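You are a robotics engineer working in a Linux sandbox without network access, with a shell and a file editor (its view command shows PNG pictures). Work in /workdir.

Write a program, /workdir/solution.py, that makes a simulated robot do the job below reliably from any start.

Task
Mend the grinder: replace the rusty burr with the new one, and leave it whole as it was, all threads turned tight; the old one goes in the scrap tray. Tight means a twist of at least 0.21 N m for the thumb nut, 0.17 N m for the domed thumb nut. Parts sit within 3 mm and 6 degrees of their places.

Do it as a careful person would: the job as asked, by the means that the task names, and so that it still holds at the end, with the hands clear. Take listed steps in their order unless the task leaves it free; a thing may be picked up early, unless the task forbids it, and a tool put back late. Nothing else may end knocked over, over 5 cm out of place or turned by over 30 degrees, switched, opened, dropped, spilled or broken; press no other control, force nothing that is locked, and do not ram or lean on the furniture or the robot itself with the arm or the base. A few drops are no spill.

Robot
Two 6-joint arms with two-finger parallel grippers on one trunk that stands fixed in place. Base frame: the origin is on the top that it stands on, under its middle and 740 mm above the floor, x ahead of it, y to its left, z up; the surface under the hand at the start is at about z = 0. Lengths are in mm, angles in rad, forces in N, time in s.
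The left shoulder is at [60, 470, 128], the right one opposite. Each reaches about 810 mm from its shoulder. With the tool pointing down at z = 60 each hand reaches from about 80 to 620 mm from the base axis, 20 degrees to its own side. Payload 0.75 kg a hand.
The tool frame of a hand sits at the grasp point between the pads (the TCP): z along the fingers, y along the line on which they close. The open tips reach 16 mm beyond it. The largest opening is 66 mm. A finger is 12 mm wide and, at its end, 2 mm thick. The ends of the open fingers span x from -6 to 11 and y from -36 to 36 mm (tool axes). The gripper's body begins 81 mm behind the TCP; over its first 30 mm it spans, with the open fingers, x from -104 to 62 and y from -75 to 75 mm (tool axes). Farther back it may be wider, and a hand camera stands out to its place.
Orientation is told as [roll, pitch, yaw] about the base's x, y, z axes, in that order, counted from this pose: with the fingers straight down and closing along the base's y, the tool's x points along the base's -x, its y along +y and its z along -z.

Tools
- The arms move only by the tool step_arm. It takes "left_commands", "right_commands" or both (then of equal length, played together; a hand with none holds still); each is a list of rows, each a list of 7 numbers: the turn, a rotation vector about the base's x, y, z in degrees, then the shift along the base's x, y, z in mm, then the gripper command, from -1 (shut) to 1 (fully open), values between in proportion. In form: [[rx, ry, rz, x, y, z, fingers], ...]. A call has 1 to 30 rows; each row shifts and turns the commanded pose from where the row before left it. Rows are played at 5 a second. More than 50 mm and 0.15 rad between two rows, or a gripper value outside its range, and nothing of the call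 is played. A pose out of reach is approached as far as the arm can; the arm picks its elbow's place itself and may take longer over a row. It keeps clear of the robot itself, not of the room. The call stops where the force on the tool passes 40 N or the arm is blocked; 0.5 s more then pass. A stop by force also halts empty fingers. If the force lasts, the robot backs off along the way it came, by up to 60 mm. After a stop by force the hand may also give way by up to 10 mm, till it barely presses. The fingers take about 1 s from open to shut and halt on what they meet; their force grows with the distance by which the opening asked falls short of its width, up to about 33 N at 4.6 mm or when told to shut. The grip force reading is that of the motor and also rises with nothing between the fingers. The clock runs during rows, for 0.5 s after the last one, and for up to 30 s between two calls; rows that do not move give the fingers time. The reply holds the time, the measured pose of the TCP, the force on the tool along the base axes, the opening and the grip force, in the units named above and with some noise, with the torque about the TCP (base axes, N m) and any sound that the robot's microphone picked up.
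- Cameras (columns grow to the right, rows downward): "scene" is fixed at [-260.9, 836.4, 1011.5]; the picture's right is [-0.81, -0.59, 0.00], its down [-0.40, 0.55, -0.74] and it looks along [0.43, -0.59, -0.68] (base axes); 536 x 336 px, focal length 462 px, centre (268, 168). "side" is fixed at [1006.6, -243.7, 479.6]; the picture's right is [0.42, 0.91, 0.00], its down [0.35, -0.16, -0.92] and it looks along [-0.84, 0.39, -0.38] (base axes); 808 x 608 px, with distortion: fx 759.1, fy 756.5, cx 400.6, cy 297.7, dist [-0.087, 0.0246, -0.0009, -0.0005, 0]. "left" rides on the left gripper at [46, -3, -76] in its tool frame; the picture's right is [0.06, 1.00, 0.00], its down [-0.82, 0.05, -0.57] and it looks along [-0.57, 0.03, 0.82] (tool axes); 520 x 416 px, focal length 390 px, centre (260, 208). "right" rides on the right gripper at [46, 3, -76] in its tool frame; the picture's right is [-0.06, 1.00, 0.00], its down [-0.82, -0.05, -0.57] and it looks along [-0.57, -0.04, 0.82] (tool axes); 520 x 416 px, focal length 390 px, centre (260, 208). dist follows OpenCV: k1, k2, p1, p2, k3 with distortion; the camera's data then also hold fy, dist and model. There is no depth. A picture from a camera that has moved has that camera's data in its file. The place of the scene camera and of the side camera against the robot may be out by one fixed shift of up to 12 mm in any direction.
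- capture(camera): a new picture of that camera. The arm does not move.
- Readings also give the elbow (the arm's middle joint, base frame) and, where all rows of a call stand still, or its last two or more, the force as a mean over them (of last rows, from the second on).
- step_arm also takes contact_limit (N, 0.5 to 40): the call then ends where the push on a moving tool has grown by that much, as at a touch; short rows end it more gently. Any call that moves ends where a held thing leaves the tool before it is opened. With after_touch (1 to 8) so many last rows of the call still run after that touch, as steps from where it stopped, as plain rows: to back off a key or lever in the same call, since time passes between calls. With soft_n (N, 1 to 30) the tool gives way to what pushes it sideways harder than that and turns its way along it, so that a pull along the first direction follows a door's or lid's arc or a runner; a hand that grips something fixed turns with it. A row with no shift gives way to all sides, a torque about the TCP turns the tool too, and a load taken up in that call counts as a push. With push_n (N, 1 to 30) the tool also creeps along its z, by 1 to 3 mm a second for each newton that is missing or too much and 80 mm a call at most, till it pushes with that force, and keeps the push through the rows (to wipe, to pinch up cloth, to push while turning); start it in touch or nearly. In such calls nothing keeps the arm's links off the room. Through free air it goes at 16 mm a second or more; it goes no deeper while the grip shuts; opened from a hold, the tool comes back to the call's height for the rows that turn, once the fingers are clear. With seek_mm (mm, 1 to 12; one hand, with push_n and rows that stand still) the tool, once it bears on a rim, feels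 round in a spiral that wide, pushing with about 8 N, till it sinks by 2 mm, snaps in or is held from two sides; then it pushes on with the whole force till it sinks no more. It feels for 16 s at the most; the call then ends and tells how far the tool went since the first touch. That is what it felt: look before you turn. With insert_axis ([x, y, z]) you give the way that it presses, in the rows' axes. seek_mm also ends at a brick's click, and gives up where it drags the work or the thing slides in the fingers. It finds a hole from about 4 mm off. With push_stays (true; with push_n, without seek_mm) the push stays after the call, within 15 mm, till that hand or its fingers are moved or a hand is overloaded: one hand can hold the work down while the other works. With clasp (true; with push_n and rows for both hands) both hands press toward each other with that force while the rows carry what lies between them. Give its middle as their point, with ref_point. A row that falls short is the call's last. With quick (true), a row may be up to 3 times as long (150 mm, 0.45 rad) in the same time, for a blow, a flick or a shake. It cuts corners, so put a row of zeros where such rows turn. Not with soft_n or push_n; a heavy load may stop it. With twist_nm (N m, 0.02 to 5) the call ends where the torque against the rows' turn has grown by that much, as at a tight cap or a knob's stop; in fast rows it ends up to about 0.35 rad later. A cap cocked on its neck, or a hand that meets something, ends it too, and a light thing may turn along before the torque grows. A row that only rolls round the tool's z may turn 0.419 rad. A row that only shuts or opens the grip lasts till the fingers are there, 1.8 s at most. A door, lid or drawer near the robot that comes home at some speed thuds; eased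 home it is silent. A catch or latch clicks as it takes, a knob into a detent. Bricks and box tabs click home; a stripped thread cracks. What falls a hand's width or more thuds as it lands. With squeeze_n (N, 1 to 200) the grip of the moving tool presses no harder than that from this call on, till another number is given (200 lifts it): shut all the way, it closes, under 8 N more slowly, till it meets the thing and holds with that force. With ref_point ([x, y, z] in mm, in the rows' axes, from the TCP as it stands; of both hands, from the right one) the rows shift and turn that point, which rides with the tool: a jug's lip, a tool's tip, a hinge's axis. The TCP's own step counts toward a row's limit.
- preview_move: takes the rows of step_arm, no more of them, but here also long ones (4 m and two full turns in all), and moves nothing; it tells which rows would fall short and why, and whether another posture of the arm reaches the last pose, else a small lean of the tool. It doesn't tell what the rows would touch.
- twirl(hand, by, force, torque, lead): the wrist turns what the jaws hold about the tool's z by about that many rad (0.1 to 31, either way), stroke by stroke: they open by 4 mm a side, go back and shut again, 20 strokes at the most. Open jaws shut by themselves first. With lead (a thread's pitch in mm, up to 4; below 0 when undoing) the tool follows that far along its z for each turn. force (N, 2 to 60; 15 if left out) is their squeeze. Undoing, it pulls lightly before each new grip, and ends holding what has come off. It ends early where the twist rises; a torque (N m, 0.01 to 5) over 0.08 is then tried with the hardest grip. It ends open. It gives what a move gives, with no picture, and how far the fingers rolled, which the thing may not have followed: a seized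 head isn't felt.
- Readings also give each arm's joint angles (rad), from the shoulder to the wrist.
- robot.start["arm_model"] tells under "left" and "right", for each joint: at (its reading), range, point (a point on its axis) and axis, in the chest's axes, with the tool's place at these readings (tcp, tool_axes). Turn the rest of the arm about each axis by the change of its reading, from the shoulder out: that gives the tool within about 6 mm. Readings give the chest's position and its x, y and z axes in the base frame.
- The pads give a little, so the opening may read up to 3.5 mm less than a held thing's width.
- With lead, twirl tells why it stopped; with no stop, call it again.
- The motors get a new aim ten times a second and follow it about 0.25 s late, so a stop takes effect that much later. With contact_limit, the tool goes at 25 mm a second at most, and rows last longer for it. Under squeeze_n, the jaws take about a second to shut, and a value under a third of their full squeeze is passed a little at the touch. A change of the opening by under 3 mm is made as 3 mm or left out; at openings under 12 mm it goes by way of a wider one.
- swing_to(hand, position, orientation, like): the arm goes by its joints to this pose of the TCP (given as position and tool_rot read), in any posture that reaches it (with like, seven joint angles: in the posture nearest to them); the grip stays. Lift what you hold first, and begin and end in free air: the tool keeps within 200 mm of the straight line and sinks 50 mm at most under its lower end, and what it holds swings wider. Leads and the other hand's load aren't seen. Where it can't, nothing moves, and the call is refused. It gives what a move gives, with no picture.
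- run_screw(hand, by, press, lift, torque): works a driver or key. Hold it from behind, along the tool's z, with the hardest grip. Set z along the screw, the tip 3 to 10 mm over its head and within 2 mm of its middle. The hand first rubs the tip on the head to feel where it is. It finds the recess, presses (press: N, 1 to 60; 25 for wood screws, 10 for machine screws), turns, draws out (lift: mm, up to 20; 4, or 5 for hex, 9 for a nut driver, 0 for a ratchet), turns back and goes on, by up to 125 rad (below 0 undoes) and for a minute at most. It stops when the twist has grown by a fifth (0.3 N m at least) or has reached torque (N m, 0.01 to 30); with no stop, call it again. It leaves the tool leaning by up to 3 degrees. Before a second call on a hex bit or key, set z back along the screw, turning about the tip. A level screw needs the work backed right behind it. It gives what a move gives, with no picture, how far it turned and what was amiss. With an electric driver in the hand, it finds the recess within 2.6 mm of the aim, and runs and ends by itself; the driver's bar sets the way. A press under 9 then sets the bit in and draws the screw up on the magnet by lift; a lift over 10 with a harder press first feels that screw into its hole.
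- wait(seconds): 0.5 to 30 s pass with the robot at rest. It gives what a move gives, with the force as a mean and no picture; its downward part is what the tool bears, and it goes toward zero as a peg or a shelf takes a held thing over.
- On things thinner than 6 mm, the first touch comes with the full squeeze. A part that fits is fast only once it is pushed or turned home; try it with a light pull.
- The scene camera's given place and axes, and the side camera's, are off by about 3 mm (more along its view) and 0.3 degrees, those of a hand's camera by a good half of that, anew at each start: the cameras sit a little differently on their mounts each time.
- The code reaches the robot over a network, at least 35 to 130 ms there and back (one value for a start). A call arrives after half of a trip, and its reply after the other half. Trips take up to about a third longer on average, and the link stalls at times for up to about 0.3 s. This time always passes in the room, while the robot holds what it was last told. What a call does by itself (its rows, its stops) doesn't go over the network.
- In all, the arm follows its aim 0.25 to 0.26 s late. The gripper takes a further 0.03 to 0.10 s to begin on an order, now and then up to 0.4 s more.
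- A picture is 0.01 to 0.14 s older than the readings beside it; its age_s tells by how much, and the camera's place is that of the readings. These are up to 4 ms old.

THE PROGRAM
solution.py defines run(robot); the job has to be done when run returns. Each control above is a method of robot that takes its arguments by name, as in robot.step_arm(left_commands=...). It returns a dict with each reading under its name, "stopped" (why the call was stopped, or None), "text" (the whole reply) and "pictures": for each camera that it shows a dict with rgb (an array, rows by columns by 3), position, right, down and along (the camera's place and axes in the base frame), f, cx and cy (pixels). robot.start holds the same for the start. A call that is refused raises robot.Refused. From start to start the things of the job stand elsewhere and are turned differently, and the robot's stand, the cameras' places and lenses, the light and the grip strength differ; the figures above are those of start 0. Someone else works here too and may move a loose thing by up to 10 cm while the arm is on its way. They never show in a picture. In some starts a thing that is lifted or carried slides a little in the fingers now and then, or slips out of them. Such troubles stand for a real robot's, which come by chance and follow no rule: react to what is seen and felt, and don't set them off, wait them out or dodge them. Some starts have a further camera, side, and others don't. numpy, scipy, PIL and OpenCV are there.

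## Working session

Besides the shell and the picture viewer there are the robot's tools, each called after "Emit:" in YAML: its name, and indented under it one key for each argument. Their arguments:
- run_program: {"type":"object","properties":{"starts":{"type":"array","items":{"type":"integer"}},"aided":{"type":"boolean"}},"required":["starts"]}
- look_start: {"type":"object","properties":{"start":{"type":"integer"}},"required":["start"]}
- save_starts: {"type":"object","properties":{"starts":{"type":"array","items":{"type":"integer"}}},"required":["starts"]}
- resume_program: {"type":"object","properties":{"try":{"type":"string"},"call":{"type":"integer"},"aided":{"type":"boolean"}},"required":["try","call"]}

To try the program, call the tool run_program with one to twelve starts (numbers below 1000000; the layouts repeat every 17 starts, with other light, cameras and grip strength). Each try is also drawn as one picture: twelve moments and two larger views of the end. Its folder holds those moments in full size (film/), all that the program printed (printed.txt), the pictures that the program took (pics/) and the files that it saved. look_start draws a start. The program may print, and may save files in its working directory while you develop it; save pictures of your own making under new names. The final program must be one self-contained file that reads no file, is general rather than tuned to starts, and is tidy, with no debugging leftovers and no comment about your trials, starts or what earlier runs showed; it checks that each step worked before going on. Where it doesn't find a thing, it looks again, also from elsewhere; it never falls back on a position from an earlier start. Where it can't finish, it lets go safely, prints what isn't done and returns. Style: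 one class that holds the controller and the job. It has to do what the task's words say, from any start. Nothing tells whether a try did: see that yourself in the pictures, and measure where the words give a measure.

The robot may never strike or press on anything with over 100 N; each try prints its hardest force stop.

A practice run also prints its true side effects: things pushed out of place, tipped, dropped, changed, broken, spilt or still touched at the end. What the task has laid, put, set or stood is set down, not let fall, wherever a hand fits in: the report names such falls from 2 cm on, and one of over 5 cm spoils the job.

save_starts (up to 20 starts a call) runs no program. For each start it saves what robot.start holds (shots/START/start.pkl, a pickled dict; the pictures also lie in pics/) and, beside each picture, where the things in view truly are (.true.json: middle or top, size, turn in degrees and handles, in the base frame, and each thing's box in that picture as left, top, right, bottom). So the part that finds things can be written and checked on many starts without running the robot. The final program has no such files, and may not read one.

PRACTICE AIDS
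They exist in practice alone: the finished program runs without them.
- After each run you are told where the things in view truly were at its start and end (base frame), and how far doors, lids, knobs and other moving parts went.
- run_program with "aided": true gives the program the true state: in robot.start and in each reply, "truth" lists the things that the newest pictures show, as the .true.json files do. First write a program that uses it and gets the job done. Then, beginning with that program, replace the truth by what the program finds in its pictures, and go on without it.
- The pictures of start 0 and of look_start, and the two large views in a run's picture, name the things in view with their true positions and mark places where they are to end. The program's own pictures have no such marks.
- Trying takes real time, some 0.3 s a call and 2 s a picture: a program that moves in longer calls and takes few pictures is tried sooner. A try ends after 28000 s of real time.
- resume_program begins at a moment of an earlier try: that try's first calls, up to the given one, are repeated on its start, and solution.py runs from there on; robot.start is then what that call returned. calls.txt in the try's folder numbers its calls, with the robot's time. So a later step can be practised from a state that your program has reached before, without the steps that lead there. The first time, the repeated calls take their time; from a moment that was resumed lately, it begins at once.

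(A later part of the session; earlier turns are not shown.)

```bash
cd /workdir && cat p5_arm.py p6_see.py
```

```text
# ---------------------------------------------------------------------------- the robot

HANDS = ("left", "right")
JOINTS = [0, 1, 3, 4, 5, 6]
# How far the tool hangs from its aim, as a shift and a turn, for an arm that points along x.
SAG = np.array([(-3.0, 0, -13), (0, 0.02, 0)])
# A swing of the joints' aims that dies away, in dead bands: it leaves no joint held off by its friction.
# A stretched arm needs the slow one.
TREMOR = (1.5, 1.5, -1.1, -1.1, 0.7, 0.7, 0)
SLOW_TREMOR = (0.8, 1.5, 1.5, 0.6, -0.3, -1.1, -1.1, -0.2, 0.7, 0.7, 0)
TREMOR_SENSE = np.array([1, -1, 1, -1, -1, 0])
FULL_OPENING = 66.0
FULL_SQUEEZE = 200
ARM_LENGTH = 606.0
HAND_LENGTH = 200.0
LONGEST_STRETCH = 595.0
WIDEST_TWIST = 2.75
ATTEMPTS = 6
RUNNING_TWIST = 0.15
SLIPPING_TWIST = 0.25
TWIST_MARGIN = 0.08
# Offsets (x, y, yaw) to try in turn where a part catches on a ledge.
FEELERS = [size * np.append(heading(2.4 * i)[:2], 0.03 * np.sin(1.9 * i)) for i, size in enumerate(np.linspace(0, 1.7, 16))]


class Setback(Exception):
    """A step went wrong in a way that is worth another try."""


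class GrinderRepair:
    """Controller of both arms, the model of the scene, and the job itself."""

    def __init__(self, robot):
        self.robot = robot
        self.reply = robot.start
        self.arms = {hand: self.describe_arm(hand) for hand in HANDS}
        self.things = {}
        self.covariance = np.zeros((0, 0))
        self.keep_off = []
        self.handled = set()
        self.tightened = set()
        for hand in HANDS:
            picture = robot.start["pictures"][hand]
            axes = Rotation.from_matrix(np.array([picture[k] for k in ("right", "down", "along")]).T).as_matrix()
            mount = inverse(self.reading(hand)) @ frame(axes, picture["position"])
            self.add(hand, make_shape())
            self.add(hand + " camera", make_shape())
            self.add(hand + " fingers", make_shape(finger_edges(FULL_OPENING)))
            self.enter(hand, None, frame(), spread(3.5, 2.5, 2.5, 2.2))
            self.enter(hand + " camera", hand, mount, spread(2, 2, 0.2, 0.2))
            self.things[hand + " fingers"].on = hand
        for name in ("board", "peg", "tray", "body", *PARTS):
            self.add(name, PARTS[name].shape if name in PARTS else SHAPES[name])
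        for name in ("rusty burr", *ABOVE_THE_BURR):
            self.enter(name, "body", PARTS[name].seat, spread(0.2, 0.1, 0, 0.2))
        self.forget("body")

    # ------------------------------------------------------------------------ kinematics

    def describe_arm(self, hand):
        model, chest = self.reply["arm_model"][hand], np.array(self.reply["chest position"])
        points = np.array(model["point"])[JOINTS] + chest
        axes = Rotation.from_matrix(np.array(model["tool_axes"]).T).as_matrix()
        return Record(angles=np.array(model["at"])[JOINTS], points=points, axes=unit(np.array(model["axis"])[JOINTS]),
                      shoulder=points[1], tool=frame(axes, model["tcp"] + chest), aim=None, sag=SAG.copy(), landings=0,
                      opening=FULL_OPENING, wide=FULL_OPENING, last_look=self.reading(hand), taken=frame(), idle=False)

    def reading(self, hand):
        """The pose of the tool as the motors tell it."""
        axes = Rotation.from_euler("xyz", self.reply[hand + "_tool_rot"]).as_matrix() @ TOOL_DOWN
        return frame(axes, self.reply[hand + "_position"])

    def width(self, hand):
        return self.reply[hand + "_grip_width"]

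    def forward(self, hand, angles):
        """Tool pose and Jacobian at these joint angles."""
        arm, pose, axes, points = self.arms[hand], frame(), [], []
        for point, axis, change in zip(arm.points, arm.axes, angles - arm.angles):
            axes.append(pose[:3, :3] @ axis)
            points.append(carry(pose, point))
            pose = pose @ swung(frame(), axis * change, point)
        pose = pose @ arm.tool
        return pose, np.vstack([np.cross(axes, pose[:3, 3] - points).T, np.transpose(axes)])

    def angles_after(self, hand, way):
        """The joint angles at the end of a way that begins near the present pose."""
        angles = np.array(self.reply[hand + "_joint angles"])[JOINTS]
        weights = np.repeat([1, HAND_LENGTH], 3)
        for pose in [*way, *way[-1:] * 5]:
            now, jacobian = self.forward(hand, angles)
            scaled = jacobian * weights[:, None]
            angles = angles + np.linalg.solve(scaled.T @ scaled + 400 * np.eye(6), scaled.T @ (gap(now, pose) * weights))
        return angles

    def wrist(self, hand, poses):
        """From the shoulder to the wrist."""
        return poses[..., :3, 3] - HAND_LENGTH * poses[..., :3, 2] - self.arms[hand].shoulder

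    def azimuth(self, hand, place):
        return bearing(np.asarray(place)[:2] - self.arms[hand].shoulder[:2])

    def nearer_hand(self, place):
        return min(HANDS, key=lambda hand: apart(place, self.arms[hand].shoulder))

    @staticmethod
    def other(hand):
        return HANDS[hand == "left"]

    def posture(self, hand, poses):
        """The arm's stretch, and the bend and twist of its wrist, at these true tool poses."""
        error = gap(frame(), self.things[hand].pose)
        error = error[:3] + np.cross(error[3:], HAND_LENGTH * UP)
        pointing, wrist = poses[..., :3, 2], self.wrist(hand, poses)
        out, up = apart(wrist, (0, 0)) - error[0], wrist[..., 2] - error[2]
        stretch, azimuth = np.hypot(out, up), np.arctan2(wrist[..., 1], wrist[..., 0])
        forearm = np.arctan2(out, up) + np.arccos(np.minimum(stretch / ARM_LENGTH, 1))
        outward = pointing[..., 0] * np.cos(azimuth) + pointing[..., 1] * np.sin(azimuth)
        bend = np.arccos(np.clip(np.sin(forearm) * outward + np.cos(forearm) * pointing[..., 2], -1, 1))
        return Record(out=out, stretch=stretch, bend=bend, azimuth=azimuth, twist=wrap(yaw_of(poses) - azimuth))

    def strain(self, hand, poses):
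        """How awkward these true tool poses are for the arm; infinite where it can't take them."""
        arm = self.posture(hand, poses)
        lean = np.degrees(np.arccos(np.clip(-poses[..., 2, 2], -1, 1)))
        cost = (np.maximum(arm.stretch - 540, 0) / 30) ** 2 + (arm.twist / 1.5) ** 2 + lean / 6 + 60 * np.abs(poses[..., 2, 1])
        able = ((arm.out > 110) & (arm.stretch > 215) & (arm.stretch <= LONGEST_STRETCH) & (arm.bend < 2.1) & (arm.bend > 0.35)
                & (np.abs(arm.twist) <= WIDEST_TWIST) & (lean < 56))
        return np.where(able, cost, np.inf)

    def within_reach(self, hand, pose, about=None):
        """The pose, leant outward about a point (the pads, if none is given) as far as the arm's length asks."""
        about = carry(pose, (0, 0, PAD)) if about is None else about
        step = np.radians(0.5) * heading(self.azimuth(hand, about) - np.pi / 2)
        for _ in range(80):
            arm = self.posture(hand, pose)
            if arm.stretch <= LONGEST_STRETCH and arm.bend < 2.1:
                break
            pose = swung(pose, step, about)
        return pose

    def arm_axes(self, hand, place):
        """The axes that turn with the arm about its shoulder; its error and its sag are counted in them."""
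        return turn(self.azimuth(hand, place) * UP)

    def arm_error(self, hand, place):
        """How far the tool truly is from its reading, as a six-vector."""
        return (gap(frame(), self.things[hand].pose).reshape(2, 3) @ self.arm_axes(hand, place).T).ravel()

    def aim_for(self, hand, pose):
        """The aim at which the tool comes to rest at this true pose."""
        reading = nudged(pose, -self.arm_error(hand, pose[:3, 3]))
        aim = nudged(reading, -(self.arms[hand].sag @ self.arm_axes(hand, pose[:3, 3]).T).ravel())
        wrist = self.wrist(hand, aim)
        return frame(place=min(ARM_LENGTH - 4 - np.linalg.norm(wrist), 0) * unit(wrist)) @ aim

    def tremor(self, hand, way):
        """The aims that shake the joints loose at the end of a way; the shoulder's friction grows with its load."""
        reach, angles = apart(way[-1][:3, 3], self.arms[hand].shoulder), self.angles_after(hand, way)
        dead_band = np.array([3, 5 + 0.031 * reach, 8, 3, 4.5, 4]) * 1e-3
        rest = self.forward(hand, angles)[0]
        sizes = SLOW_TREMOR if np.linalg.norm(self.wrist(hand, way[-1])) > 565 else TREMOR
        return [nudged(way[-1], gap(rest, self.forward(hand, angles + size * dead_band * TREMOR_SENSE)[0])) for size in sizes]

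    # ------------------------------------------------------------------------ moving

    def fix_aim(self, hand):
        """Aim the arm at where it is; at the start and after a stop its aim is unknown."""
        arm, aim = self.arms[hand], self.aim_for(hand, self.where(hand))
        turned = Rotation.from_matrix(aim[:3, :3] @ TOOL_DOWN).as_euler("xyz")
        try:
            self.reply = self.robot.swing_to(hand=hand, position=aim[:3, 3].tolist(), orientation=turned.tolist(),
                                             like=list(self.reply[hand + "_joint angles"]))
            arm.aim = aim
        except self.robot.Refused:
            arm.aim = self.reading(hand)

    def play(self, hand, poses=(), opening=None, rest=0, **options):
        """Lead the arm's aim through the poses, one a row; returns whether a rise in twist ended that."""
        arm = self.arms[hand]
        arm.opening, arm.idle = arm.opening if opening is None else opening, False
        grip = float(np.clip(2 * arm.opening / FULL_OPENING - 1, -1, 1))
        poses = [arm.aim, *poses]
        poses += poses[-1:] * rest
        for first in range(0, len(poses) - 1, 30):
            batch = poses[first:first + 31]
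            steps = [gap(a, b) for a, b in zip(batch, batch[1:])]
            rows = [[*np.degrees(s[3:]).tolist(), *s[:3].tolist(), grip] for s in steps]
            self.reply = self.robot.step_arm(**{hand + "_commands": rows}, **options)
            stop = self.reply["stopped"] or next((key for key in self.reply if "out of reach" in key), None)
            if stop:
                self.fix_aim(hand)
                if "twist_nm" in options and "torque" in stop:
                    return True
                raise Setback(stop)
            arm.aim = batch[-1]
        return False

    def path(self, hand, start, goal, pace, turning=0.14):
        """Poses along a straight line, turning the way that the wrist's range allows."""
        ends = self.posture(hand, np.array([start, goal]))
        swing = np.diff(ends.twist + ends.azimuth)[0]
        lean = turn_of(turn(-swing * UP) @ goal[:3, :3] @ start[:3, :3].T)
        shift = goal[:3, 3] - start[:3, 3]
        count = int(max(np.linalg.norm(shift) / pace, (abs(swing) + np.linalg.norm(lean)) / turning)) + 1
        return [frame(turn(s * swing * UP) @ turn(s * lean) @ start[:3, :3], start[:3, 3] + s * shift)
                for s in np.arange(1, count + 1) / count]

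    def glide(self, hand, *goals, pace=8, opening=None):
        """Pass through these true tool poses and come to rest at the last; returns how far the tool stays above it."""
        way = [self.arms[hand].aim]
        for goal in goals:
            way += self.path(hand, way[-1], self.aim_for(hand, goal), pace)
        self.play(hand, way[1:] + self.tremor(hand, way), opening)
        return gap(goals[-1], self.where(hand))[2]

    def learn_sag(self, hand, goal, share):
        self.arms[hand].sag += share * gap(goal, self.where(hand)).reshape(2, 3) @ self.arm_axes(hand, goal[:3, 3])

    def move(self, hand, *goals, pace=8, opening=None):
        """Glide through free air, and learn from where the tool ends how the arm sags there."""
        arm, far = self.arms[hand], max(np.linalg.norm(gap(self.where(hand), goal)[:3]) for goal in goals) > 50
        if self.glide(hand, *goals, pace=pace, opening=opening) > 8 and not far and self.reply[hand + "_force"][2] > 9:
            raise Setback("the hand has met something")
        arm.landings = 1 if far else min(arm.landings + 1, 3)
        self.learn_sag(hand, goals[-1], 1 / arm.landings)

    def land(self, hand, goal):
        """Glide a short way down; returns False if something holds the tool up."""
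        lag = self.glide(hand, goal, pace=5)
        if lag < 4.5:
            self.learn_sag(hand, goal, 0.4)
        return lag < 3.5

    def is_at(self, hand, goal, level, height):
        miss = gap(self.where(hand), goal)
        return np.hypot(*miss[:2]) < level and abs(miss[2]) < height and np.hypot(*miss[3:5]) < 0.01 + 0.01 * level

    def settle(self, hand, goal):
        """Bring the tool exactly to a true pose close by; with each try a little less exactly will do."""
        height = 1.5 if self.posture(hand, goal).stretch < 580 else 2.5
        for slack in np.linspace(1, 2, 12):
            if self.is_at(hand, goal, slack, height * slack):
                return
            self.move(hand, goal)
        raise Setback("the hand doesn't come to rest where it should")

    def ease(self, hand, opening=None):
        """Stay where the tool is and stop pressing; then open the fingers, if asked to."""
        self.play(hand, self.path(hand, self.arms[hand].aim, self.aim_for(hand, self.where(hand)), 20))
        if opening:
            self.play(hand, opening=opening, rest=1)

    def roll(self, hand, by, opening=None, step=0.4, **options):
        """Open or shut the fingers, then roll about the tool's axis; a positive angle undoes a nut."""
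        aim, count = self.arms[hand].aim, int(abs(by) / step) + 1
        return self.play(hand, [aim @ upright(0, 0, 0, -by * i / count) for i in range(count + 1)], opening, **options)

    # ------------------------------------------------------------------------ the model of the scene

    def add(self, name, shape):
        size = len(self.covariance)
        self.covariance = np.pad(self.covariance, (0, 6))
        self.things[name] = Record(slot=slice(size, size + 6), shape=shape, on=None, pose=frame(), known=False)

    def enter(self, name, on, pose, doubt):
        """Start afresh with a thing, from its pose relative to what it is on."""
        thing = self.things[name]
        thing.on, thing.pose, thing.known = on, pose, True
        self.covariance[thing.slot], self.covariance[:, thing.slot] = 0, 0
        self.doubt(name, doubt)

    def doubt(self, name, more):
        """Add to the uncertainty of a thing, in the axes of what it is on."""
        slot = self.things[name].slot
        self.covariance[slot, slot] += more

    def hand_over(self, name, to, doubt):
        """From now on the thing moves with another (or with nothing)."""
        self.enter(name, to, inverse(self.where(to)) @ self.where(name), doubt)

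    def forget(self, name):
        self.hand_over(name, None, spread())
        for member in self.family(name):
            self.things[member].known = False

    def where(self, name):
        """The true pose of a thing in the base frame."""
        if name is None:
            return frame()
        if name in HANDS:
            return nudged(self.reading(name), self.arm_error(name, self.reply[name + "_position"]))
        return self.where(self.things[name].on) @ self.things[name].pose

    def middle(self, name):
        return carry(self.where(name), self.things[name].shape.middle)

    def basis(self, name):
        """The axes in which the filter counts a thing's errors."""
        if name in HANDS:
            return self.arm_axes(name, self.reply[name + "_position"])
        return self.where(self.things[name].on)[:3, :3]

    def chain(self, name):
        """A thing, what it is on, what that is on, and so on."""
        return [] if name is None else [name] + self.chain(self.things[name].on)

    def family(self, name):
        """A thing and all that is on it."""
        return [member for member in self.things if name in self.chain(member)]

    def known(self):
        return [name for name, thing in self.things.items() if thing.known and thing.shape.edges]

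    def held(self, hand):
        return next((name for name in PARTS if self.things[name].on == hand), None)

    def poses(self):
        return {name: thing.pose for name, thing in self.things.items()}

    def correct(self, poses, change):
        for name, thing in self.things.items():
            thing.pose = nudged(poses[name], change[thing.slot])

    # ------------------------------------------------------------------------ seeing

    def photograph(self, hand):
        """Take a picture; whatever may have shifted since the last one becomes less certain."""
        arm, now = self.arms[hand], self.reading(hand)
        travel = gap(arm.last_look, now)
        drift = min(0.25 + 0.012 * np.linalg.norm(travel[:3]) + 0.4 * np.linalg.norm(travel[3:]), 2.5)
        self.doubt(hand, spread(drift, drift, 0.06 + 0.15 * drift, 0.1 + 0.3 * drift))
        for name in self.known():
            if self.things[name].on is None:
                self.doubt(name, spread(0.2, 0, 0, 0.04 if name == "board" else 0.15))
            elif self.things[name].on == hand:
                self.doubt(name, slip(self.things[name].pose, min(drift, 1.2)))
        arm.last_look = now
        return self.as_view(hand, self.robot.capture(camera=hand)["pictures"][hand])

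    def as_view(self, hand, picture):
        view = develop(picture)
        view.hand, view.opening = hand, self.width(hand)
        camera, view.fingers = self.things[hand + " camera"].pose, np.zeros(view.rgb.shape[:2], np.uint8)
        edges = finger_edges(view.opening)
        for finger in (edges[:3], edges[3:]):
            tips = project(view, camera, [end for edge in finger for end in edge[2:4]])
            far = [tips[i] + 700 * unit(tips[i + 1] - tips[i]) for i in (0, 4)]
            cv2.fillConvexPoly(view.fingers, cv2.convexHull(np.vstack([tips, far]).astype(np.int32)), 1)
        view.fingers = cv2.dilate(view.fingers, np.ones((11, 11), np.uint8))
        return view

    def in_sight(self, view, points, border=3, past=()):
        """Which points are in the picture, and hidden by neither the fingers nor a known thing."""
        camera = self.where(view.hand + " camera")
        eye, pixels = camera[:3, 3], project(view, camera, points)
        sight = ((points - eye) @ camera[:3, 2] > 20) & (pixels > border).all(1) & (pixels < view.size - 1 - border).all(1)
        if view.hand + " fingers" in past or not sight.any():
            return sight
        points, pixels = points[sight], pixels[sight].astype(int)
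        _, y, z = carry(inverse(self.where(view.hand)), points).T
        between = (z < FINGER_TIP) & (np.abs(y) < view.opening / 2 + 0.1 * np.minimum(FINGER_TIP - z, 40) - 0.5)
        blocked, rays = (view.fingers[pixels[:, 1], pixels[:, 0]] > 0) & ~between, unit(points - eye)
        for name in {*self.known(), *past}:
            shape, pose = self.things[name].shape, self.where(name)
            towards = carry(pose, shape.middle) - eye
            if (rays @ towards).max() ** 2 > towards @ towards - shape.size ** 2:
                blocked |= hidden(shape.solids, carry(inverse(pose), points), carry(inverse(pose), eye))
        sight[sight] = ~blocked
        return sight

    def edges_in(self, view, names, spacing=4.5):
        """The points of these things' edges that the model expects to be visible."""
        camera, rows = self.where(view.hand + " camera"), []
        for index, name in enumerate(names):
            pose = self.where(name)
            eye = carry(inverse(pose), camera[:3, 3])
            for edge in self.things[name].shape.edges:
                points, along, outward = trace(edge, eye, spacing * max(np.linalg.norm(eye), 80) / view.f)
                rows.append((carry(pose, points), along @ pose[:3, :3].T, outward @ pose[:3, :3].T,
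                             np.full(len(points), edge[1]), np.full(len(points), index)))
        columns = [np.concatenate(column) for column in zip(*rows)]
        sight = self.in_sight(view, columns[0], past=names)
        points, along, outward, contrast, owner = (column[sight] for column in columns)
        pixels = project(view, camera, points)
        normals = unit(project(view, camera, points + 0.1 * along) - pixels)[:, ::-1] * (1, -1)
        normals *= np.copysign(1, ((project(view, camera, points + 0.1 * outward) - pixels) * normals).sum(1))[:, None]
        return Record(points=points, pixels=pixels, normals=normals, contrast=contrast, owner=owner)

    def sensitivity(self, view, names, seen, directions):
        """How far each point moves in the picture, along its direction, with every unknown."""
        camera = self.where(view.hand + " camera")
        local = carry(inverse(camera), seen.points)
        slope = np.c_[directions, -(directions * local[:, :2]).sum(1) / local[:, 2]] * view.f / local[:, 2:]
        slope = slope @ camera[:3, :3].T
        jacobian = np.zeros((len(local), len(self.covariance)))
        movers = [(seen.owner == i, name, 1) for i, name in enumerate(names)]
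        for rows, name, sign in movers + [(np.ones(len(local), bool), view.hand + " camera", -1)]:
            for link in self.chain(name) if rows.any() else ():
                axes, lever = self.basis(link), seen.points[rows] - self.where(link)[:3, 3]
                jacobian[rows, self.things[link].slot] += sign * np.c_[slope[rows] @ axes, np.cross(lever, slope[rows]) @ axes]
        return jacobian

    def first_guess(self, view, names, reach):
        """The likeliest change of the unknowns that slides these things onto their edges."""
        seen = self.edges_in(view, names)
        if len(seen.points) < 12:
            return None
        shift, _ = slide(view, seen, reach)
        jacobian = np.array([self.sensitivity(view, names, seen, np.tile(axis, (len(seen.points), 1))).mean(0) for axis in np.eye(2)])
        return self.covariance @ jacobian.T @ np.linalg.solve(jacobian @ self.covariance @ jacobian.T + np.eye(2), shift)

    def fit(self, view, names, change=None, widest=12.0):
        """Fit the things' edges to the picture and update the filter; notes in the view how well each fits."""
        size, before = len(self.covariance), self.poses()
        change = np.zeros(size) if change is None else change
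        for share, least in ((1.3, 2.5), (1.0, 2.5), (0.7, 2), (0.45, 2), (0.3, 1.5), (0.15, 1.2), (0, 1), (0, 1)):
            self.correct(before, change)
            seen = self.edges_in(view, names)
            if len(seen.points) < 6:
                self.correct(before, 0 * change)
                return
            jacobian = self.sensitivity(view, names, seen, seen.normals)
            expected = np.sqrt(np.maximum(((jacobian @ self.covariance) * jacobian).sum(1), 0))
            width = np.maximum(share * np.minimum(expected, widest), least)
            offsets, strength = crossings(view, seen, int(2.5 * width.max()) + 1)
            votes = strength * np.exp(-0.5 * (offsets / width[:, None]) ** 2)
            total = votes.sum(1)
            residual = (votes * offsets).sum(1) / (total + 1e-9)
            weighted = jacobian.T * total / (total + 0.15) / (1.5 + width) ** 2
            information = weighted @ jacobian
            gain = np.linalg.solve(np.eye(size) + self.covariance @ information, self.covariance)
            change = gain @ (weighted @ residual + information @ change)
        self.correct(before, change)
        self.covariance = (gain + gain.T) / 2
        view.hits.update({name: np.minimum(2 * total[seen.owner == i], 1) for i, name in enumerate(names)})

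    def find_fingers(self, hand):
        """Learn from the fingers in the first picture how the camera sits on the hand."""
        view, names = self.as_view(hand, self.robot.start["pictures"][hand]), [hand + " fingers"]
        self.fit(view, names, self.first_guess(view, names, 24), widest=6)

    def missing(self, view, name, least=0.4):
        """Whether a thing, with all that is on it, should be plain to see in the picture, and isn't."""
        share, count = support([view], self.family(name))
        return count >= (60 if name == "body" else 30) and share < least

    def look(self, hand, *watched):
        """Take a picture and bring the model up to date, following watched things that have moved a little."""
        view, names = self.photograph(hand), self.known()
        if not names:
            return view
        before, covariance, slot = self.poses(), self.covariance, self.things[hand].slot
        if covariance[slot, slot][3, 3] > np.radians(1.2) ** 2:
            self.fit(view, names, self.first_guess(view, names, 56), widest=8)
            return view
        self.fit(view, names)
        strayed = [name for name in dict.fromkeys(("body", self.held(hand), *watched))
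                   if name in names and self.things[name].on != "body"
                   and self.missing(view, name, 0.7 if name == self.held(hand) else 0.55)]
        if strayed:
            self.correct(before, np.zeros(len(covariance)))
            self.covariance = covariance
            for name in strayed:
                self.follow(view, name)
            self.fit(view, names)
        return view

    def follow(self, view, name):
        """Find a thing again close to where it was."""
        thing, pose, tool = self.things[name], self.where(name), self.where(view.hand)
        if thing.on in HANDS:
            swings = [0] if PARTS[name].tight else np.radians(np.arange(-42, 43, 6))
            poses = [swung(frame(place=slid * tool[:3, 2]) @ pose, angle * tool[:3, 1], carry(tool, PAD * UP))
                     for slid, angle in product((-4, 0, 4, 8), swings)]
        else:
            poses = [swung(pose, angle * UP, self.middle(name))
                     for angle in np.radians(np.arange(-15, 16, 3) if thing.shape.period else [0])]
        stayed, moved = self.match(view, name, [pose], 4), self.match(view, name, poses, 10 if thing.on in HANDS else WIDEST_SLIDE)
        if moved and moved[0].score > max(LIKELY, stayed[0].score + 0.08 if stayed else 0):
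            thing.pose = inverse(self.where(thing.on)) @ moved[0].pose
            self.doubt(name, slip(thing.pose, 2) + spread(1) if thing.on in HANDS else spread(3, 0, 0, 3))

    def match(self, view, name, poses, reach):
        """Slide a thing level from each pose to where it lies best on the picture's edges; best first."""
        thing, camera, found = self.things[name], self.where(view.hand + " camera"), []
        kept, eye = thing.pose, camera[:3, 3]
        for pose in poses:
            thing.pose = inverse(self.where(thing.on)) @ pose
            seen = self.edges_in(view, self.family(name), 6)
            if len(seen.points) >= 10:
                shift, total = slide(view, seen, reach)
                anchor = seen.points.mean(0)
                ray = camera[:3, :3] @ np.append((project(view, camera, anchor) + shift - view.centre) / view.f, 1)
                way = eye + ray * (anchor[2] - eye[2]) / ray[2] - anchor
                found.append(Record(score=total / (len(seen.points) + 8), pose=frame(place=way) @ pose))
        thing.pose = kept
        return sorted(found, key=score, reverse=True)
```

```bash
cd /workdir && cat p7_find.py p8_plan.py
```

```text
    # ------------------------------------------------------------------------ finding things

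    def inside_board(self, places):
        """How far these places lie within the board's edge."""
        if not self.things["board"].known:
            return np.zeros(np.shape(places)[:-1])
        return (BOARD_HALF - np.abs(carry(inverse(self.where("board")), places)[..., :2])).min(-1)

    def ground(self, places, beyond=0.0):
        return np.where(self.inside_board(places) > -3, BOARD_TOP, beyond)

    def seat(self, name):
        return self.where("body") @ PARTS[name].seat

    def above_seat(self, name):
        return self.where(name)[2, 3] - self.seat(name)[2, 3]

    def pin_height(self, name):
        return PARTS[name].pin_top - PARTS[name].seat[2, 3]

    def on_pin(self, name):
        """Whether a part is on the shaft or on its stud, at whatever height."""
        pose = self.where(name)
        return (apart(pose[:3, 3], self.seat(name)[:3, 3]) < 0.22 * PARTS[name].shape.width and tilt_of(pose) < 0.35
                and -4 < self.above_seat(name) < self.pin_height(name) + 2)

    def view_of(self, spot, distance, side=0.0, hand=None):
        """Look at a spot from about this far, turned so much to one side; with the nearer hand if none is given."""
        hand, cloud = hand or self.nearer_hand(spot), self.obstacles()
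        for more, turned in product((0, 40, 80, 130), (side, side / 2, 0, 0.8, -0.8, 2.3, -2.3)):
            back = frame(TOOL_DOWN, (46 - 0.36 * (distance + more), 0, 0.93 * (distance + more) - 76))
            pose = self.within_reach(hand, upright(*spot, self.azimuth(hand, spot) + turned) @ back, spot)
            if self.strain(hand, pose) < np.inf and self.can_pass(hand, pose, cloud):
                self.travel(hand, pose, None if self.held(hand) else FULL_OPENING)
                return self.look(hand)
        return None

    def hiding_places(self, name):
        """Spots on the board and the table, and for a dropped part on the grinder, close enough to miss nothing."""
        spots = np.array(list(product(np.arange(140, 501, 60), np.arange(-420, 541, 60), [LID_TOP])))
        if name != "body":
            spots[:, 2] = self.ground(spots)
        if name in self.handled:
            tops = [*product((-60, 0, 60), (-30, 30), [0]), *product((0, *STUDS), [0], [FLANGE_TOP]), (0, 0, HOPPER_TOP)]
            spots = np.vstack([carry(self.where("body"), tops), spots])
        return spots

    def footholds(self, name, eye, middle):
        """Where a thing could stand that is seen in the direction of a place, at whatever distance."""
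        ground = LID_TOP if name == "body" else self.ground(middle)
        if name not in self.handled:
            return [np.append(middle[:2], ground)]
        levels, half = [ground, *LID_TOP + np.array([0, FLANGE_TOP, HOPPER_TOP])], self.things[name].shape.middle[2]
        spots = [eye + (level + half - eye[2]) / (middle - eye)[2] * (middle - eye) - half * UP for level in levels]
        return spots[:1] + [spot for spot in spots[1:] if (np.abs(carry(inverse(self.where("body")), spot)[:2]) < (100, 70)).all()]

    def pin_poses(self, name):
        """How a part can come to rest on its pin."""
        part = PARTS[name]
        heights = (0, THREAD_LENGTH) if part.tight else (0, *part.ledges)
        return [self.seat(name) @ upright(0, 0, height, yaw)
                for height, yaw in product(heights, np.arange(0, part.shape.period or 0.01, np.radians(5)))]

    def guesses(self, name, spots, fine=False):
        """Poses to try: each way that a thing can lie, at each of the spots."""
        shape, poses, step = self.things[name].shape, [], np.radians(5 if fine else 10)
        if name == "body":
            half = np.pi if self.things["crank"].on == "body" else np.pi / 2
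            return [upright(*spot, yaw_of(self.where(name)) + angle) for spot in spots for angle in np.arange(-half, half, step)]
        rests = shape.rests if name in self.handled else shape.rests[:1]
        if fine and name in PARTS and not shape.period:
            rests = tipped(0, 15, 30, 50, 70, 90, 110, 135, 160, 180)[:6 if shape is SHAPES["nut"] else None]
        for rest in rests:
            lying = frame(place=-carry(rest, shape.middle) * (1, 1, 0) - (carry(rest, shape.cloud)[:, 2].min() - 0.3) * UP) @ rest
            if shape.period:
                yaws = np.arange(0, shape.period, step)
            else:
                yaws = [0] if abs(rest[2, 2]) > 0.99 else np.arange(0, 2 * np.pi, np.radians(22.5 if fine else 36))
            poses += [upright(*spot, yaw) @ lying for spot in spots for yaw in yaws]
        return poses

    def can_lie(self, name, pose):
        """Whether there is room for a thing at this pose, and something under it."""
        shape = self.things[name].shape
        points, middle = carry(pose, shape.cloud), carry(pose, shape.middle)
        others = set(self.known()) - set(self.family(name))
        depths = [distance_to(self.things[other].shape.solids, carry(inverse(self.where(other)), points)) for other in others]
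        if any((depth < -1.5).mean() > 0.2 for depth in depths):
            return False
        if name in PARTS and self.headroom(points) > 25:
            return any(depth.min() < 6 for depth in depths)
        return middle[0] > 100 and self.before_leaflet(points) > -15 and (name not in PARTS or self.headroom(points) > -14)

    def mask_known(self, view):
        """Leave out of further matches in a picture the edges that known things account for."""
        if not view.masked and self.known():
            for u, v in self.edges_in(view, self.known(), 2).pixels:
                cv2.circle(view.unexplained, (round(u), round(v)), 2, 0, -1)
            view.maps, view.masked = {}, True

    def likely_poses(self, view, name, spots, fine=False):
        """Where a thing could be near these spots; best first."""
        self.mask_known(view)
        found = self.match(view, name, self.guesses(name, spots, fine), 44)
        found = self.match(view, name, [guess.pose for guess in found[:60]], 6)
        return [guess for guess in found if guess.score > LIKELY and self.can_lie(name, guess.pose)]

    def search(self, name, around, within=np.inf, rounds=3):
        """Look for a thing, nearest to a place first; returns whether it is found.

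        Each further round looks from another side and is content with less.
        """
        pinned, shape = name in self.handled and self.on_pin(name), self.things[name].shape
        self.forget(name)
        for side, promise, stricter in ((0, 0.27, 0.11), (1.1, LIKELY, 0.05), (-1.1, LIKELY, -0.03))[:rounds]:
            proof = shape.proof + stricter * (name in self.handled)
            if pinned and self.examine(name, around, proof - (0.1 if PARTS[name].tight else 0.3)):
                return True
            spots, refuted = self.hiding_places(name), []
            spots = spots[np.argsort(apart(spots, around))][np.sort(apart(spots, around)) < within]
            while len(spots):
                view, covered, found = self.view_of(spots[0], 320, side), np.zeros(len(spots), bool), []
                if view:
                    eye = self.where(view.hand + " camera")[:3, 3]
                    covered = self.in_sight(view, spots + 12 * UP, 30) & (np.linalg.norm(spots - eye, axis=1) < 450)
                    found = self.likely_poses(view, name, spots[covered])
                covered[0] = True
                spots, most = spots[~covered], len(refuted) + 3
                for middle in [carry(guess.pose, shape.middle) for guess in found if guess.score > promise]:
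                    if len(refuted) < most and all(apart(middle, at) > 30 for at in refuted):
                        if self.examine(name, middle, proof):
                            return True
                        refuted.append(middle)
        return False

    def likeliest_pose(self, name, middle, distance):
        """How a thing seems to lie near a place, and the last picture taken for that.

        One picture leaves the distance of a dropped part open, so its guesses are weighed in two more.
        """
        shape, view, found = self.things[name].shape, self.view_of(middle, distance), []
        for spot in self.footholds(name, self.where(view.hand + " camera")[:3, 3], middle) if view else ():
            found += self.likely_poses(view, name, [spot], fine=True)[:25]
        if view and name in self.handled:
            for guess in found:
                guess.score += 0.05 * any(abs(tilt_of(guess.pose) - tilt_of(rest)) < 0.1 for rest in shape.rests)
            if apart(middle, self.seat(name)[:3, 3]) < 30 + shape.size:
                found += [Record(score=guess.score + 0.12, pose=guess.pose) for guess in self.match(view, name, self.pin_poses(name), 4)[:10]]
            for side in (1.1, -1.1) if found else ():
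                view = self.view_of(carry(max(found, key=score).pose, shape.middle), distance, side) or view
                self.mask_known(view)
                for guess in found:
                    for again in self.match(view, name, [guess.pose], 6 if guess.pose[2, 3] > 60 else 20):
                        guess.score, guess.pose = guess.score + again.score, again.pose
        return max(found, key=score).pose if found else None, view

    def examine(self, name, middle, proof):
        """Look at a place closely from three sides; if that share of a thing's edges shows, it is known from then on."""
        distance = 160 + self.things[name].shape.size
        pose, view = self.likeliest_pose(name, middle, distance)
        if pose is None:
            return False
        self.enter(name, None, pose, spread(4, 5, 9, 6) if name in PARTS else spread(4, 0, 0, 4))
        for member in self.family(name):
            self.things[member].known = True
        self.fit(view, self.family(name), widest=6)
        views = [view]
        for side in (0, 0.9) if name in self.handled else (0.9, -0.9):
            if support(views, self.family(name))[0] > proof - 0.15:
                views += filter(None, [self.view_of(self.middle(name), distance, side)])
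        if support(views, self.family(name))[0] < proof or not self.can_lie(name, self.where(name)):
            self.forget(name)
            return False
        if name in PARTS:
            self.bed_down(name)
        return True

    def bed_down(self, name):
        """A part that seems to be on its pin, or to stand on something level, is taken to."""
        pose = self.where(name)
        level = min(self.ground(pose[:3, 3]), LID_TOP, LID_TOP + FLANGE_TOP, key=lambda level: abs(level - pose[2, 3]))
        if self.on_pin(name):
            self.hand_over(name, "body", spread(1, 1.5, 3, 2))
        elif tilt_of(pose) < 0.2 and abs(pose[2, 3] - level) < 5:
            self.enter(name, None, upright(*pose[:2, 3], level, yaw_of(pose)), spread(1.5, 0.3, 0.7, 2))

    def locate(self, name, around=None):
        """See to it that the place of a thing is known."""
        if not self.things[name].known and not self.search(name, self.middle(name) if around is None else around):
            raise Setback(f"can't find the {name}")

    def find_board(self):
        """Find the board by the rim at one of its ends."""
        poses = [upright(x, y, BOARD_TOP, yaw) for x, y, yaw in
                 product((280, 330, 380), range(-150, 201, 50), np.radians(np.arange(-96, -83, 1.5)))]
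        for y, side in product((400, -340), (0.7, -0.3)):
            view = self.view_of(np.array([330.0, y, BOARD_TOP]), 380, side * np.sign(y))
            found = self.match(view, "board", [guess.pose for guess in self.match(view, "board", poses, 36)[:20]], 8)
            if found:
                self.enter("board", None, found[0].pose, spread(6, 0, 0, 1.5))
                self.fit(view, ["board"])
                slot = self.things["board"].slot
                if support([view], ["board"])[0] > 0.6 and self.covariance[slot, slot].diagonal()[:2].max() < 5.5 ** 2:
                    return
                self.forget("board")
        raise Setback("can't find the board")

    # ------------------------------------------------------------------------ keeping clear

    def obstacles(self, *but):
        """Points all over the known things that no hand holds."""
        names = [name for name in self.known() if name not in but and self.things[name].on not in HANDS]
        return np.vstack([MAST] + [carry(self.where(name), self.things[name].shape.cloud) for name in names])

    def headroom(self, points, beyond=0.0):
        return (points[:, 2] - self.ground(points, beyond)).min()

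    def before_leaflet(self, points):
        """How far the points stay in front of the leaflet that leans behind the board."""
        foot = self.where("board")[0, 3] + BOARD_HALF[1] + 20 if self.things["board"].known else 490
        return (foot + 0.4 * points[:, 2] - points[:, 0]).min()

    def has_room(self, tool, cloud, least, most, margin, above=0.5, beyond=0.0):
        """Whether the hand, at openings from least to most, keeps a margin from the points and stays above the ground."""
        tips = [(x, side * (most / 2 + 2), FINGER_TIP) for x, side in product((-1.9, 8.2), (-1, 1))]
        corners = carry(tool, np.vstack([tips, PALM_POINTS]))
        return (self.headroom(corners, beyond) > above and self.before_leaflet(corners) > margin
                and distance_to_hand(carry(inverse(tool), cloud), least, most).min() > margin)

    def can_pass(self, hand, tool, cloud):
        """Whether the hand and its load may travel through this pose; unknown ground is given a wide berth."""
        name = self.held(hand)
        if name:
            pose, shape = tool @ self.things[name].pose, self.things[name].shape
            points, others = carry(pose, shape.cloud), carry(inverse(pose), cloud)
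            if min(self.headroom(points), self.before_leaflet(points), distance_to(shape.solids, others).min()) < 24:
                return False
        beyond = 110 if abs(tool[1, 3]) > 300 else BOARD_TOP
        return (self.has_room(tool, cloud, 0, self.things[name].shape.width if name else FULL_OPENING, 16, 20, beyond)
                and (self.things["body"].known or tool[2, 3] > 225))

    def fly(self, hand, goal, opening=None):
        """Go to a true pose: up as far as the things on the way ask, across, and down."""
        start, cloud, floor = self.where(hand), self.obstacles(), 0
        way = np.array([start] + self.path(hand, start, goal, 25, 0.125))
        for pose in way:
            height = max(floor, pose[2, 3])
            while height < 400 and not self.can_pass(hand, self.within_reach(hand, raised(pose, height - pose[2, 3])), cloud):
                floor = height = height + 8
        way = [self.within_reach(hand, pose) for pose in raised(way, np.maximum(floor - way[:, 2, 3], 0))]
        # The tool trails its aim, so the aim waits at each corner.
        rise, descent = (2 * (floor > pose[2, 3]) for pose in (start, goal))
        self.move(hand, *way[:1] * rise, *way, *way[-1:] * descent, goal, pace=30, opening=opening)

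    def go_home(self, hand):
        if not self.arms[hand].idle:
            self.fly(hand, frame(TOOL_DOWN, self.arms[hand].shoulder * (1, 0.92, 0) + (220, 0, 290)))
            self.arms[hand].idle = True

    def travel(self, hand, goal, opening=None):
        """Go to a true pose, with the other hand out of the way."""
        self.go_home(self.other(hand))
        self.fly(hand, goal, opening)

    # ------------------------------------------------------------------------ choosing grips and places

    def rise(self, name):
        """How far a part has to go straight up to be free."""
        return self.pin_height(name) + 5 - self.above_seat(name) if self.on_pin(name) else 20

    def grips(self, name):
        """Tool poses, in a part's own frame, at which the pads can close on it."""
        part, pose = PARTS[name], self.where(name)
        spins = np.arange(4) * np.pi / 2 if name == "crank" else np.arange(24) * np.pi / 12 + bearing(pose[2])
        spins = np.array([upright(0, 0, 0, spin) for spin in spins if abs(pose[2, :3] @ heading(spin + np.pi / 2)) < 0.26])
        hold = frame(TOOL_DOWN) @ frame(place=(0 if part.tight else -3, 0, -PAD))
        leans = np.array([raised(pitched(-lean), part.shape.pad + 4.6 * abs(np.sin(lean)) * np.cos(lean)) @ hold
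                          for lean in np.radians(np.arange(-180, 180, 5))])
        return (spins.reshape(-1, 1, 4, 4) @ leans).reshape(-1, 4, 4)

    def corridor(self, hand, tools, rise):
        """The strain of taking these tool poses and going straight up from them."""
        return np.maximum(self.strain(hand, tools), self.strain(hand, raised(tools, rise)))

    def can_grip(self, name, pose, grip, rise, cloud, margin, above=0.5):
        """Whether the hand has room to open round a part at this pose, and to go up from it."""
        shape = PARTS[name].shape
        return (distance_to_hand(carry(inverse(grip), shape.cloud), shape.opening, shape.opening).min() > 0.5
                and all(self.has_room(raised(pose @ grip, up), cloud, shape.width, shape.opening, margin, above)
                        for up in (0, rise / 3, rise)))

    def its_seat(self, name):
        """A target: poses for the part with a price for each, and what else a placing there has to meet."""
        part = PARTS[name]
        places = [self.seat(name) @ upright(0, 0, 0, yaw) for yaw in np.arange(part.ahead, 6.2, part.shape.period or np.pi / 12)]
        return Record(places=np.array(places), price=np.zeros(len(places)), rise=self.pin_height(name) + (2 if part.tight else 5),
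                      tilt=0, lean=0.1 if part.tight else 0.46, margin=0.5, spacing=None, on="body")

    def the_tray(self):
        places = [self.where("tray") @ upright(0, 0, TRAY_FLOOR, yaw) for yaw in np.arange(24) * np.pi / 12]
        return Record(places=np.array(places), price=np.zeros(24), rise=30, tilt=0, lean=0.6, margin=2, spacing=None, on="tray")

    def aside(self, name, tilt=0, toward=None):
        """Free places on the board: near the grinder, or handy for the arm that is to go on toward a place."""
        spots = carry(self.where("board"), list(product(range(-350, 351, 20), range(-110, 111, 20), [0])))
        taken = cKDTree(np.vstack([self.obstacles(name), *self.keep_off])[:, :2])
        from_grinder = apart(spots, self.where("body")[:3, 3])
        free = (taken.query(spots[:, :2])[0] > PARTS[name].shape.width / 2 + 30) & (from_grinder > 135)
        spots, price = spots[free], from_grinder[free] / 80
        if toward is not None:
            price += (np.maximum(apart(spots, self.arms[self.nearer_hand(toward)].shoulder) - 530, 0) / 20) ** 2
        places = np.array([upright(*spot) for spot in spots])[:, None] @ [upright(0, 0, 0, yaw) for yaw in np.arange(12) * np.pi / 6]
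        return Record(places=places.reshape(-1, 4, 4), price=np.repeat(price, 12), rise=30, tilt=tilt, lean=np.pi,
                      margin=10, spacing=26, on=None)

    def placement(self, hand, name, grip, target, cloud, limit=np.inf):
        """The easiest pose at the target for a part in this grip, with its cost, if one costs less than the limit."""
        shape, poses, lean = PARTS[name].shape, target.places, np.pi - tilt_of(grip)
        if lean > target.lean:
            return None
        if target.tilt:
            spin = yaw_of(grip)
            lying = pitched(np.copysign(target.tilt, grip[:3, 2] @ heading(spin))) @ upright(0, 0, 0, -spin)
            poses = poses @ raised(lying, -carry(lying, shape.cloud)[:, 2].min())
        costs = self.corridor(hand, poses @ grip, target.rise) + target.price
        for i in np.argsort(costs)[:300]:
            if costs[i] >= limit:
                break
            if target.spacing and (self.inside_board(carry(poses[i], shape.cloud)).min() < 16 or distance_to(
                    shape.solids, carry(inverse(poses[i]), np.vstack([cloud, *self.keep_off]))).min() < target.spacing):
                continue
            if self.can_grip(name, poses[i], grip, target.rise, cloud, target.margin, -3):
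                return Record(pose=poses[i], cost=costs[i])
        return None

    def plan(self, name, target):
        """The hand and the grip that bring a part from where it lies to a target most easily, if any do."""
        pose, grips, rise, cloud = self.where(name), self.grips(name), self.rise(name), self.obstacles(name)
        # The camera sees best how a long part is turned where the fingers close along its x.
        blind = 4 * np.abs(grips[:, 1, 1]) * bool(PARTS[name].shape.period)
        options = [(cost, hand, grip) for hand in HANDS for cost, grip in zip(self.corridor(hand, pose @ grips, rise) + blind, grips)]
        best, plan, placings = np.inf, None, 0
        for cost, hand, grip in sorted(options, key=lambda option: option[0]):
            if cost + target.price.min() >= best or placings > (8 if target.spacing else 200):
                break
            if self.can_grip(name, pose, grip, rise, cloud, 0.5):
                cost += 0 if self.on_pin(name) or self.can_grip(name, pose, grip, rise, cloud, 5) else 3
                found = self.placement(hand, name, grip, target, cloud, best - cost)
                if found:
                    best, plan = cost + found.cost, (hand, grip)
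                placings += plan is not None
        return plan
```

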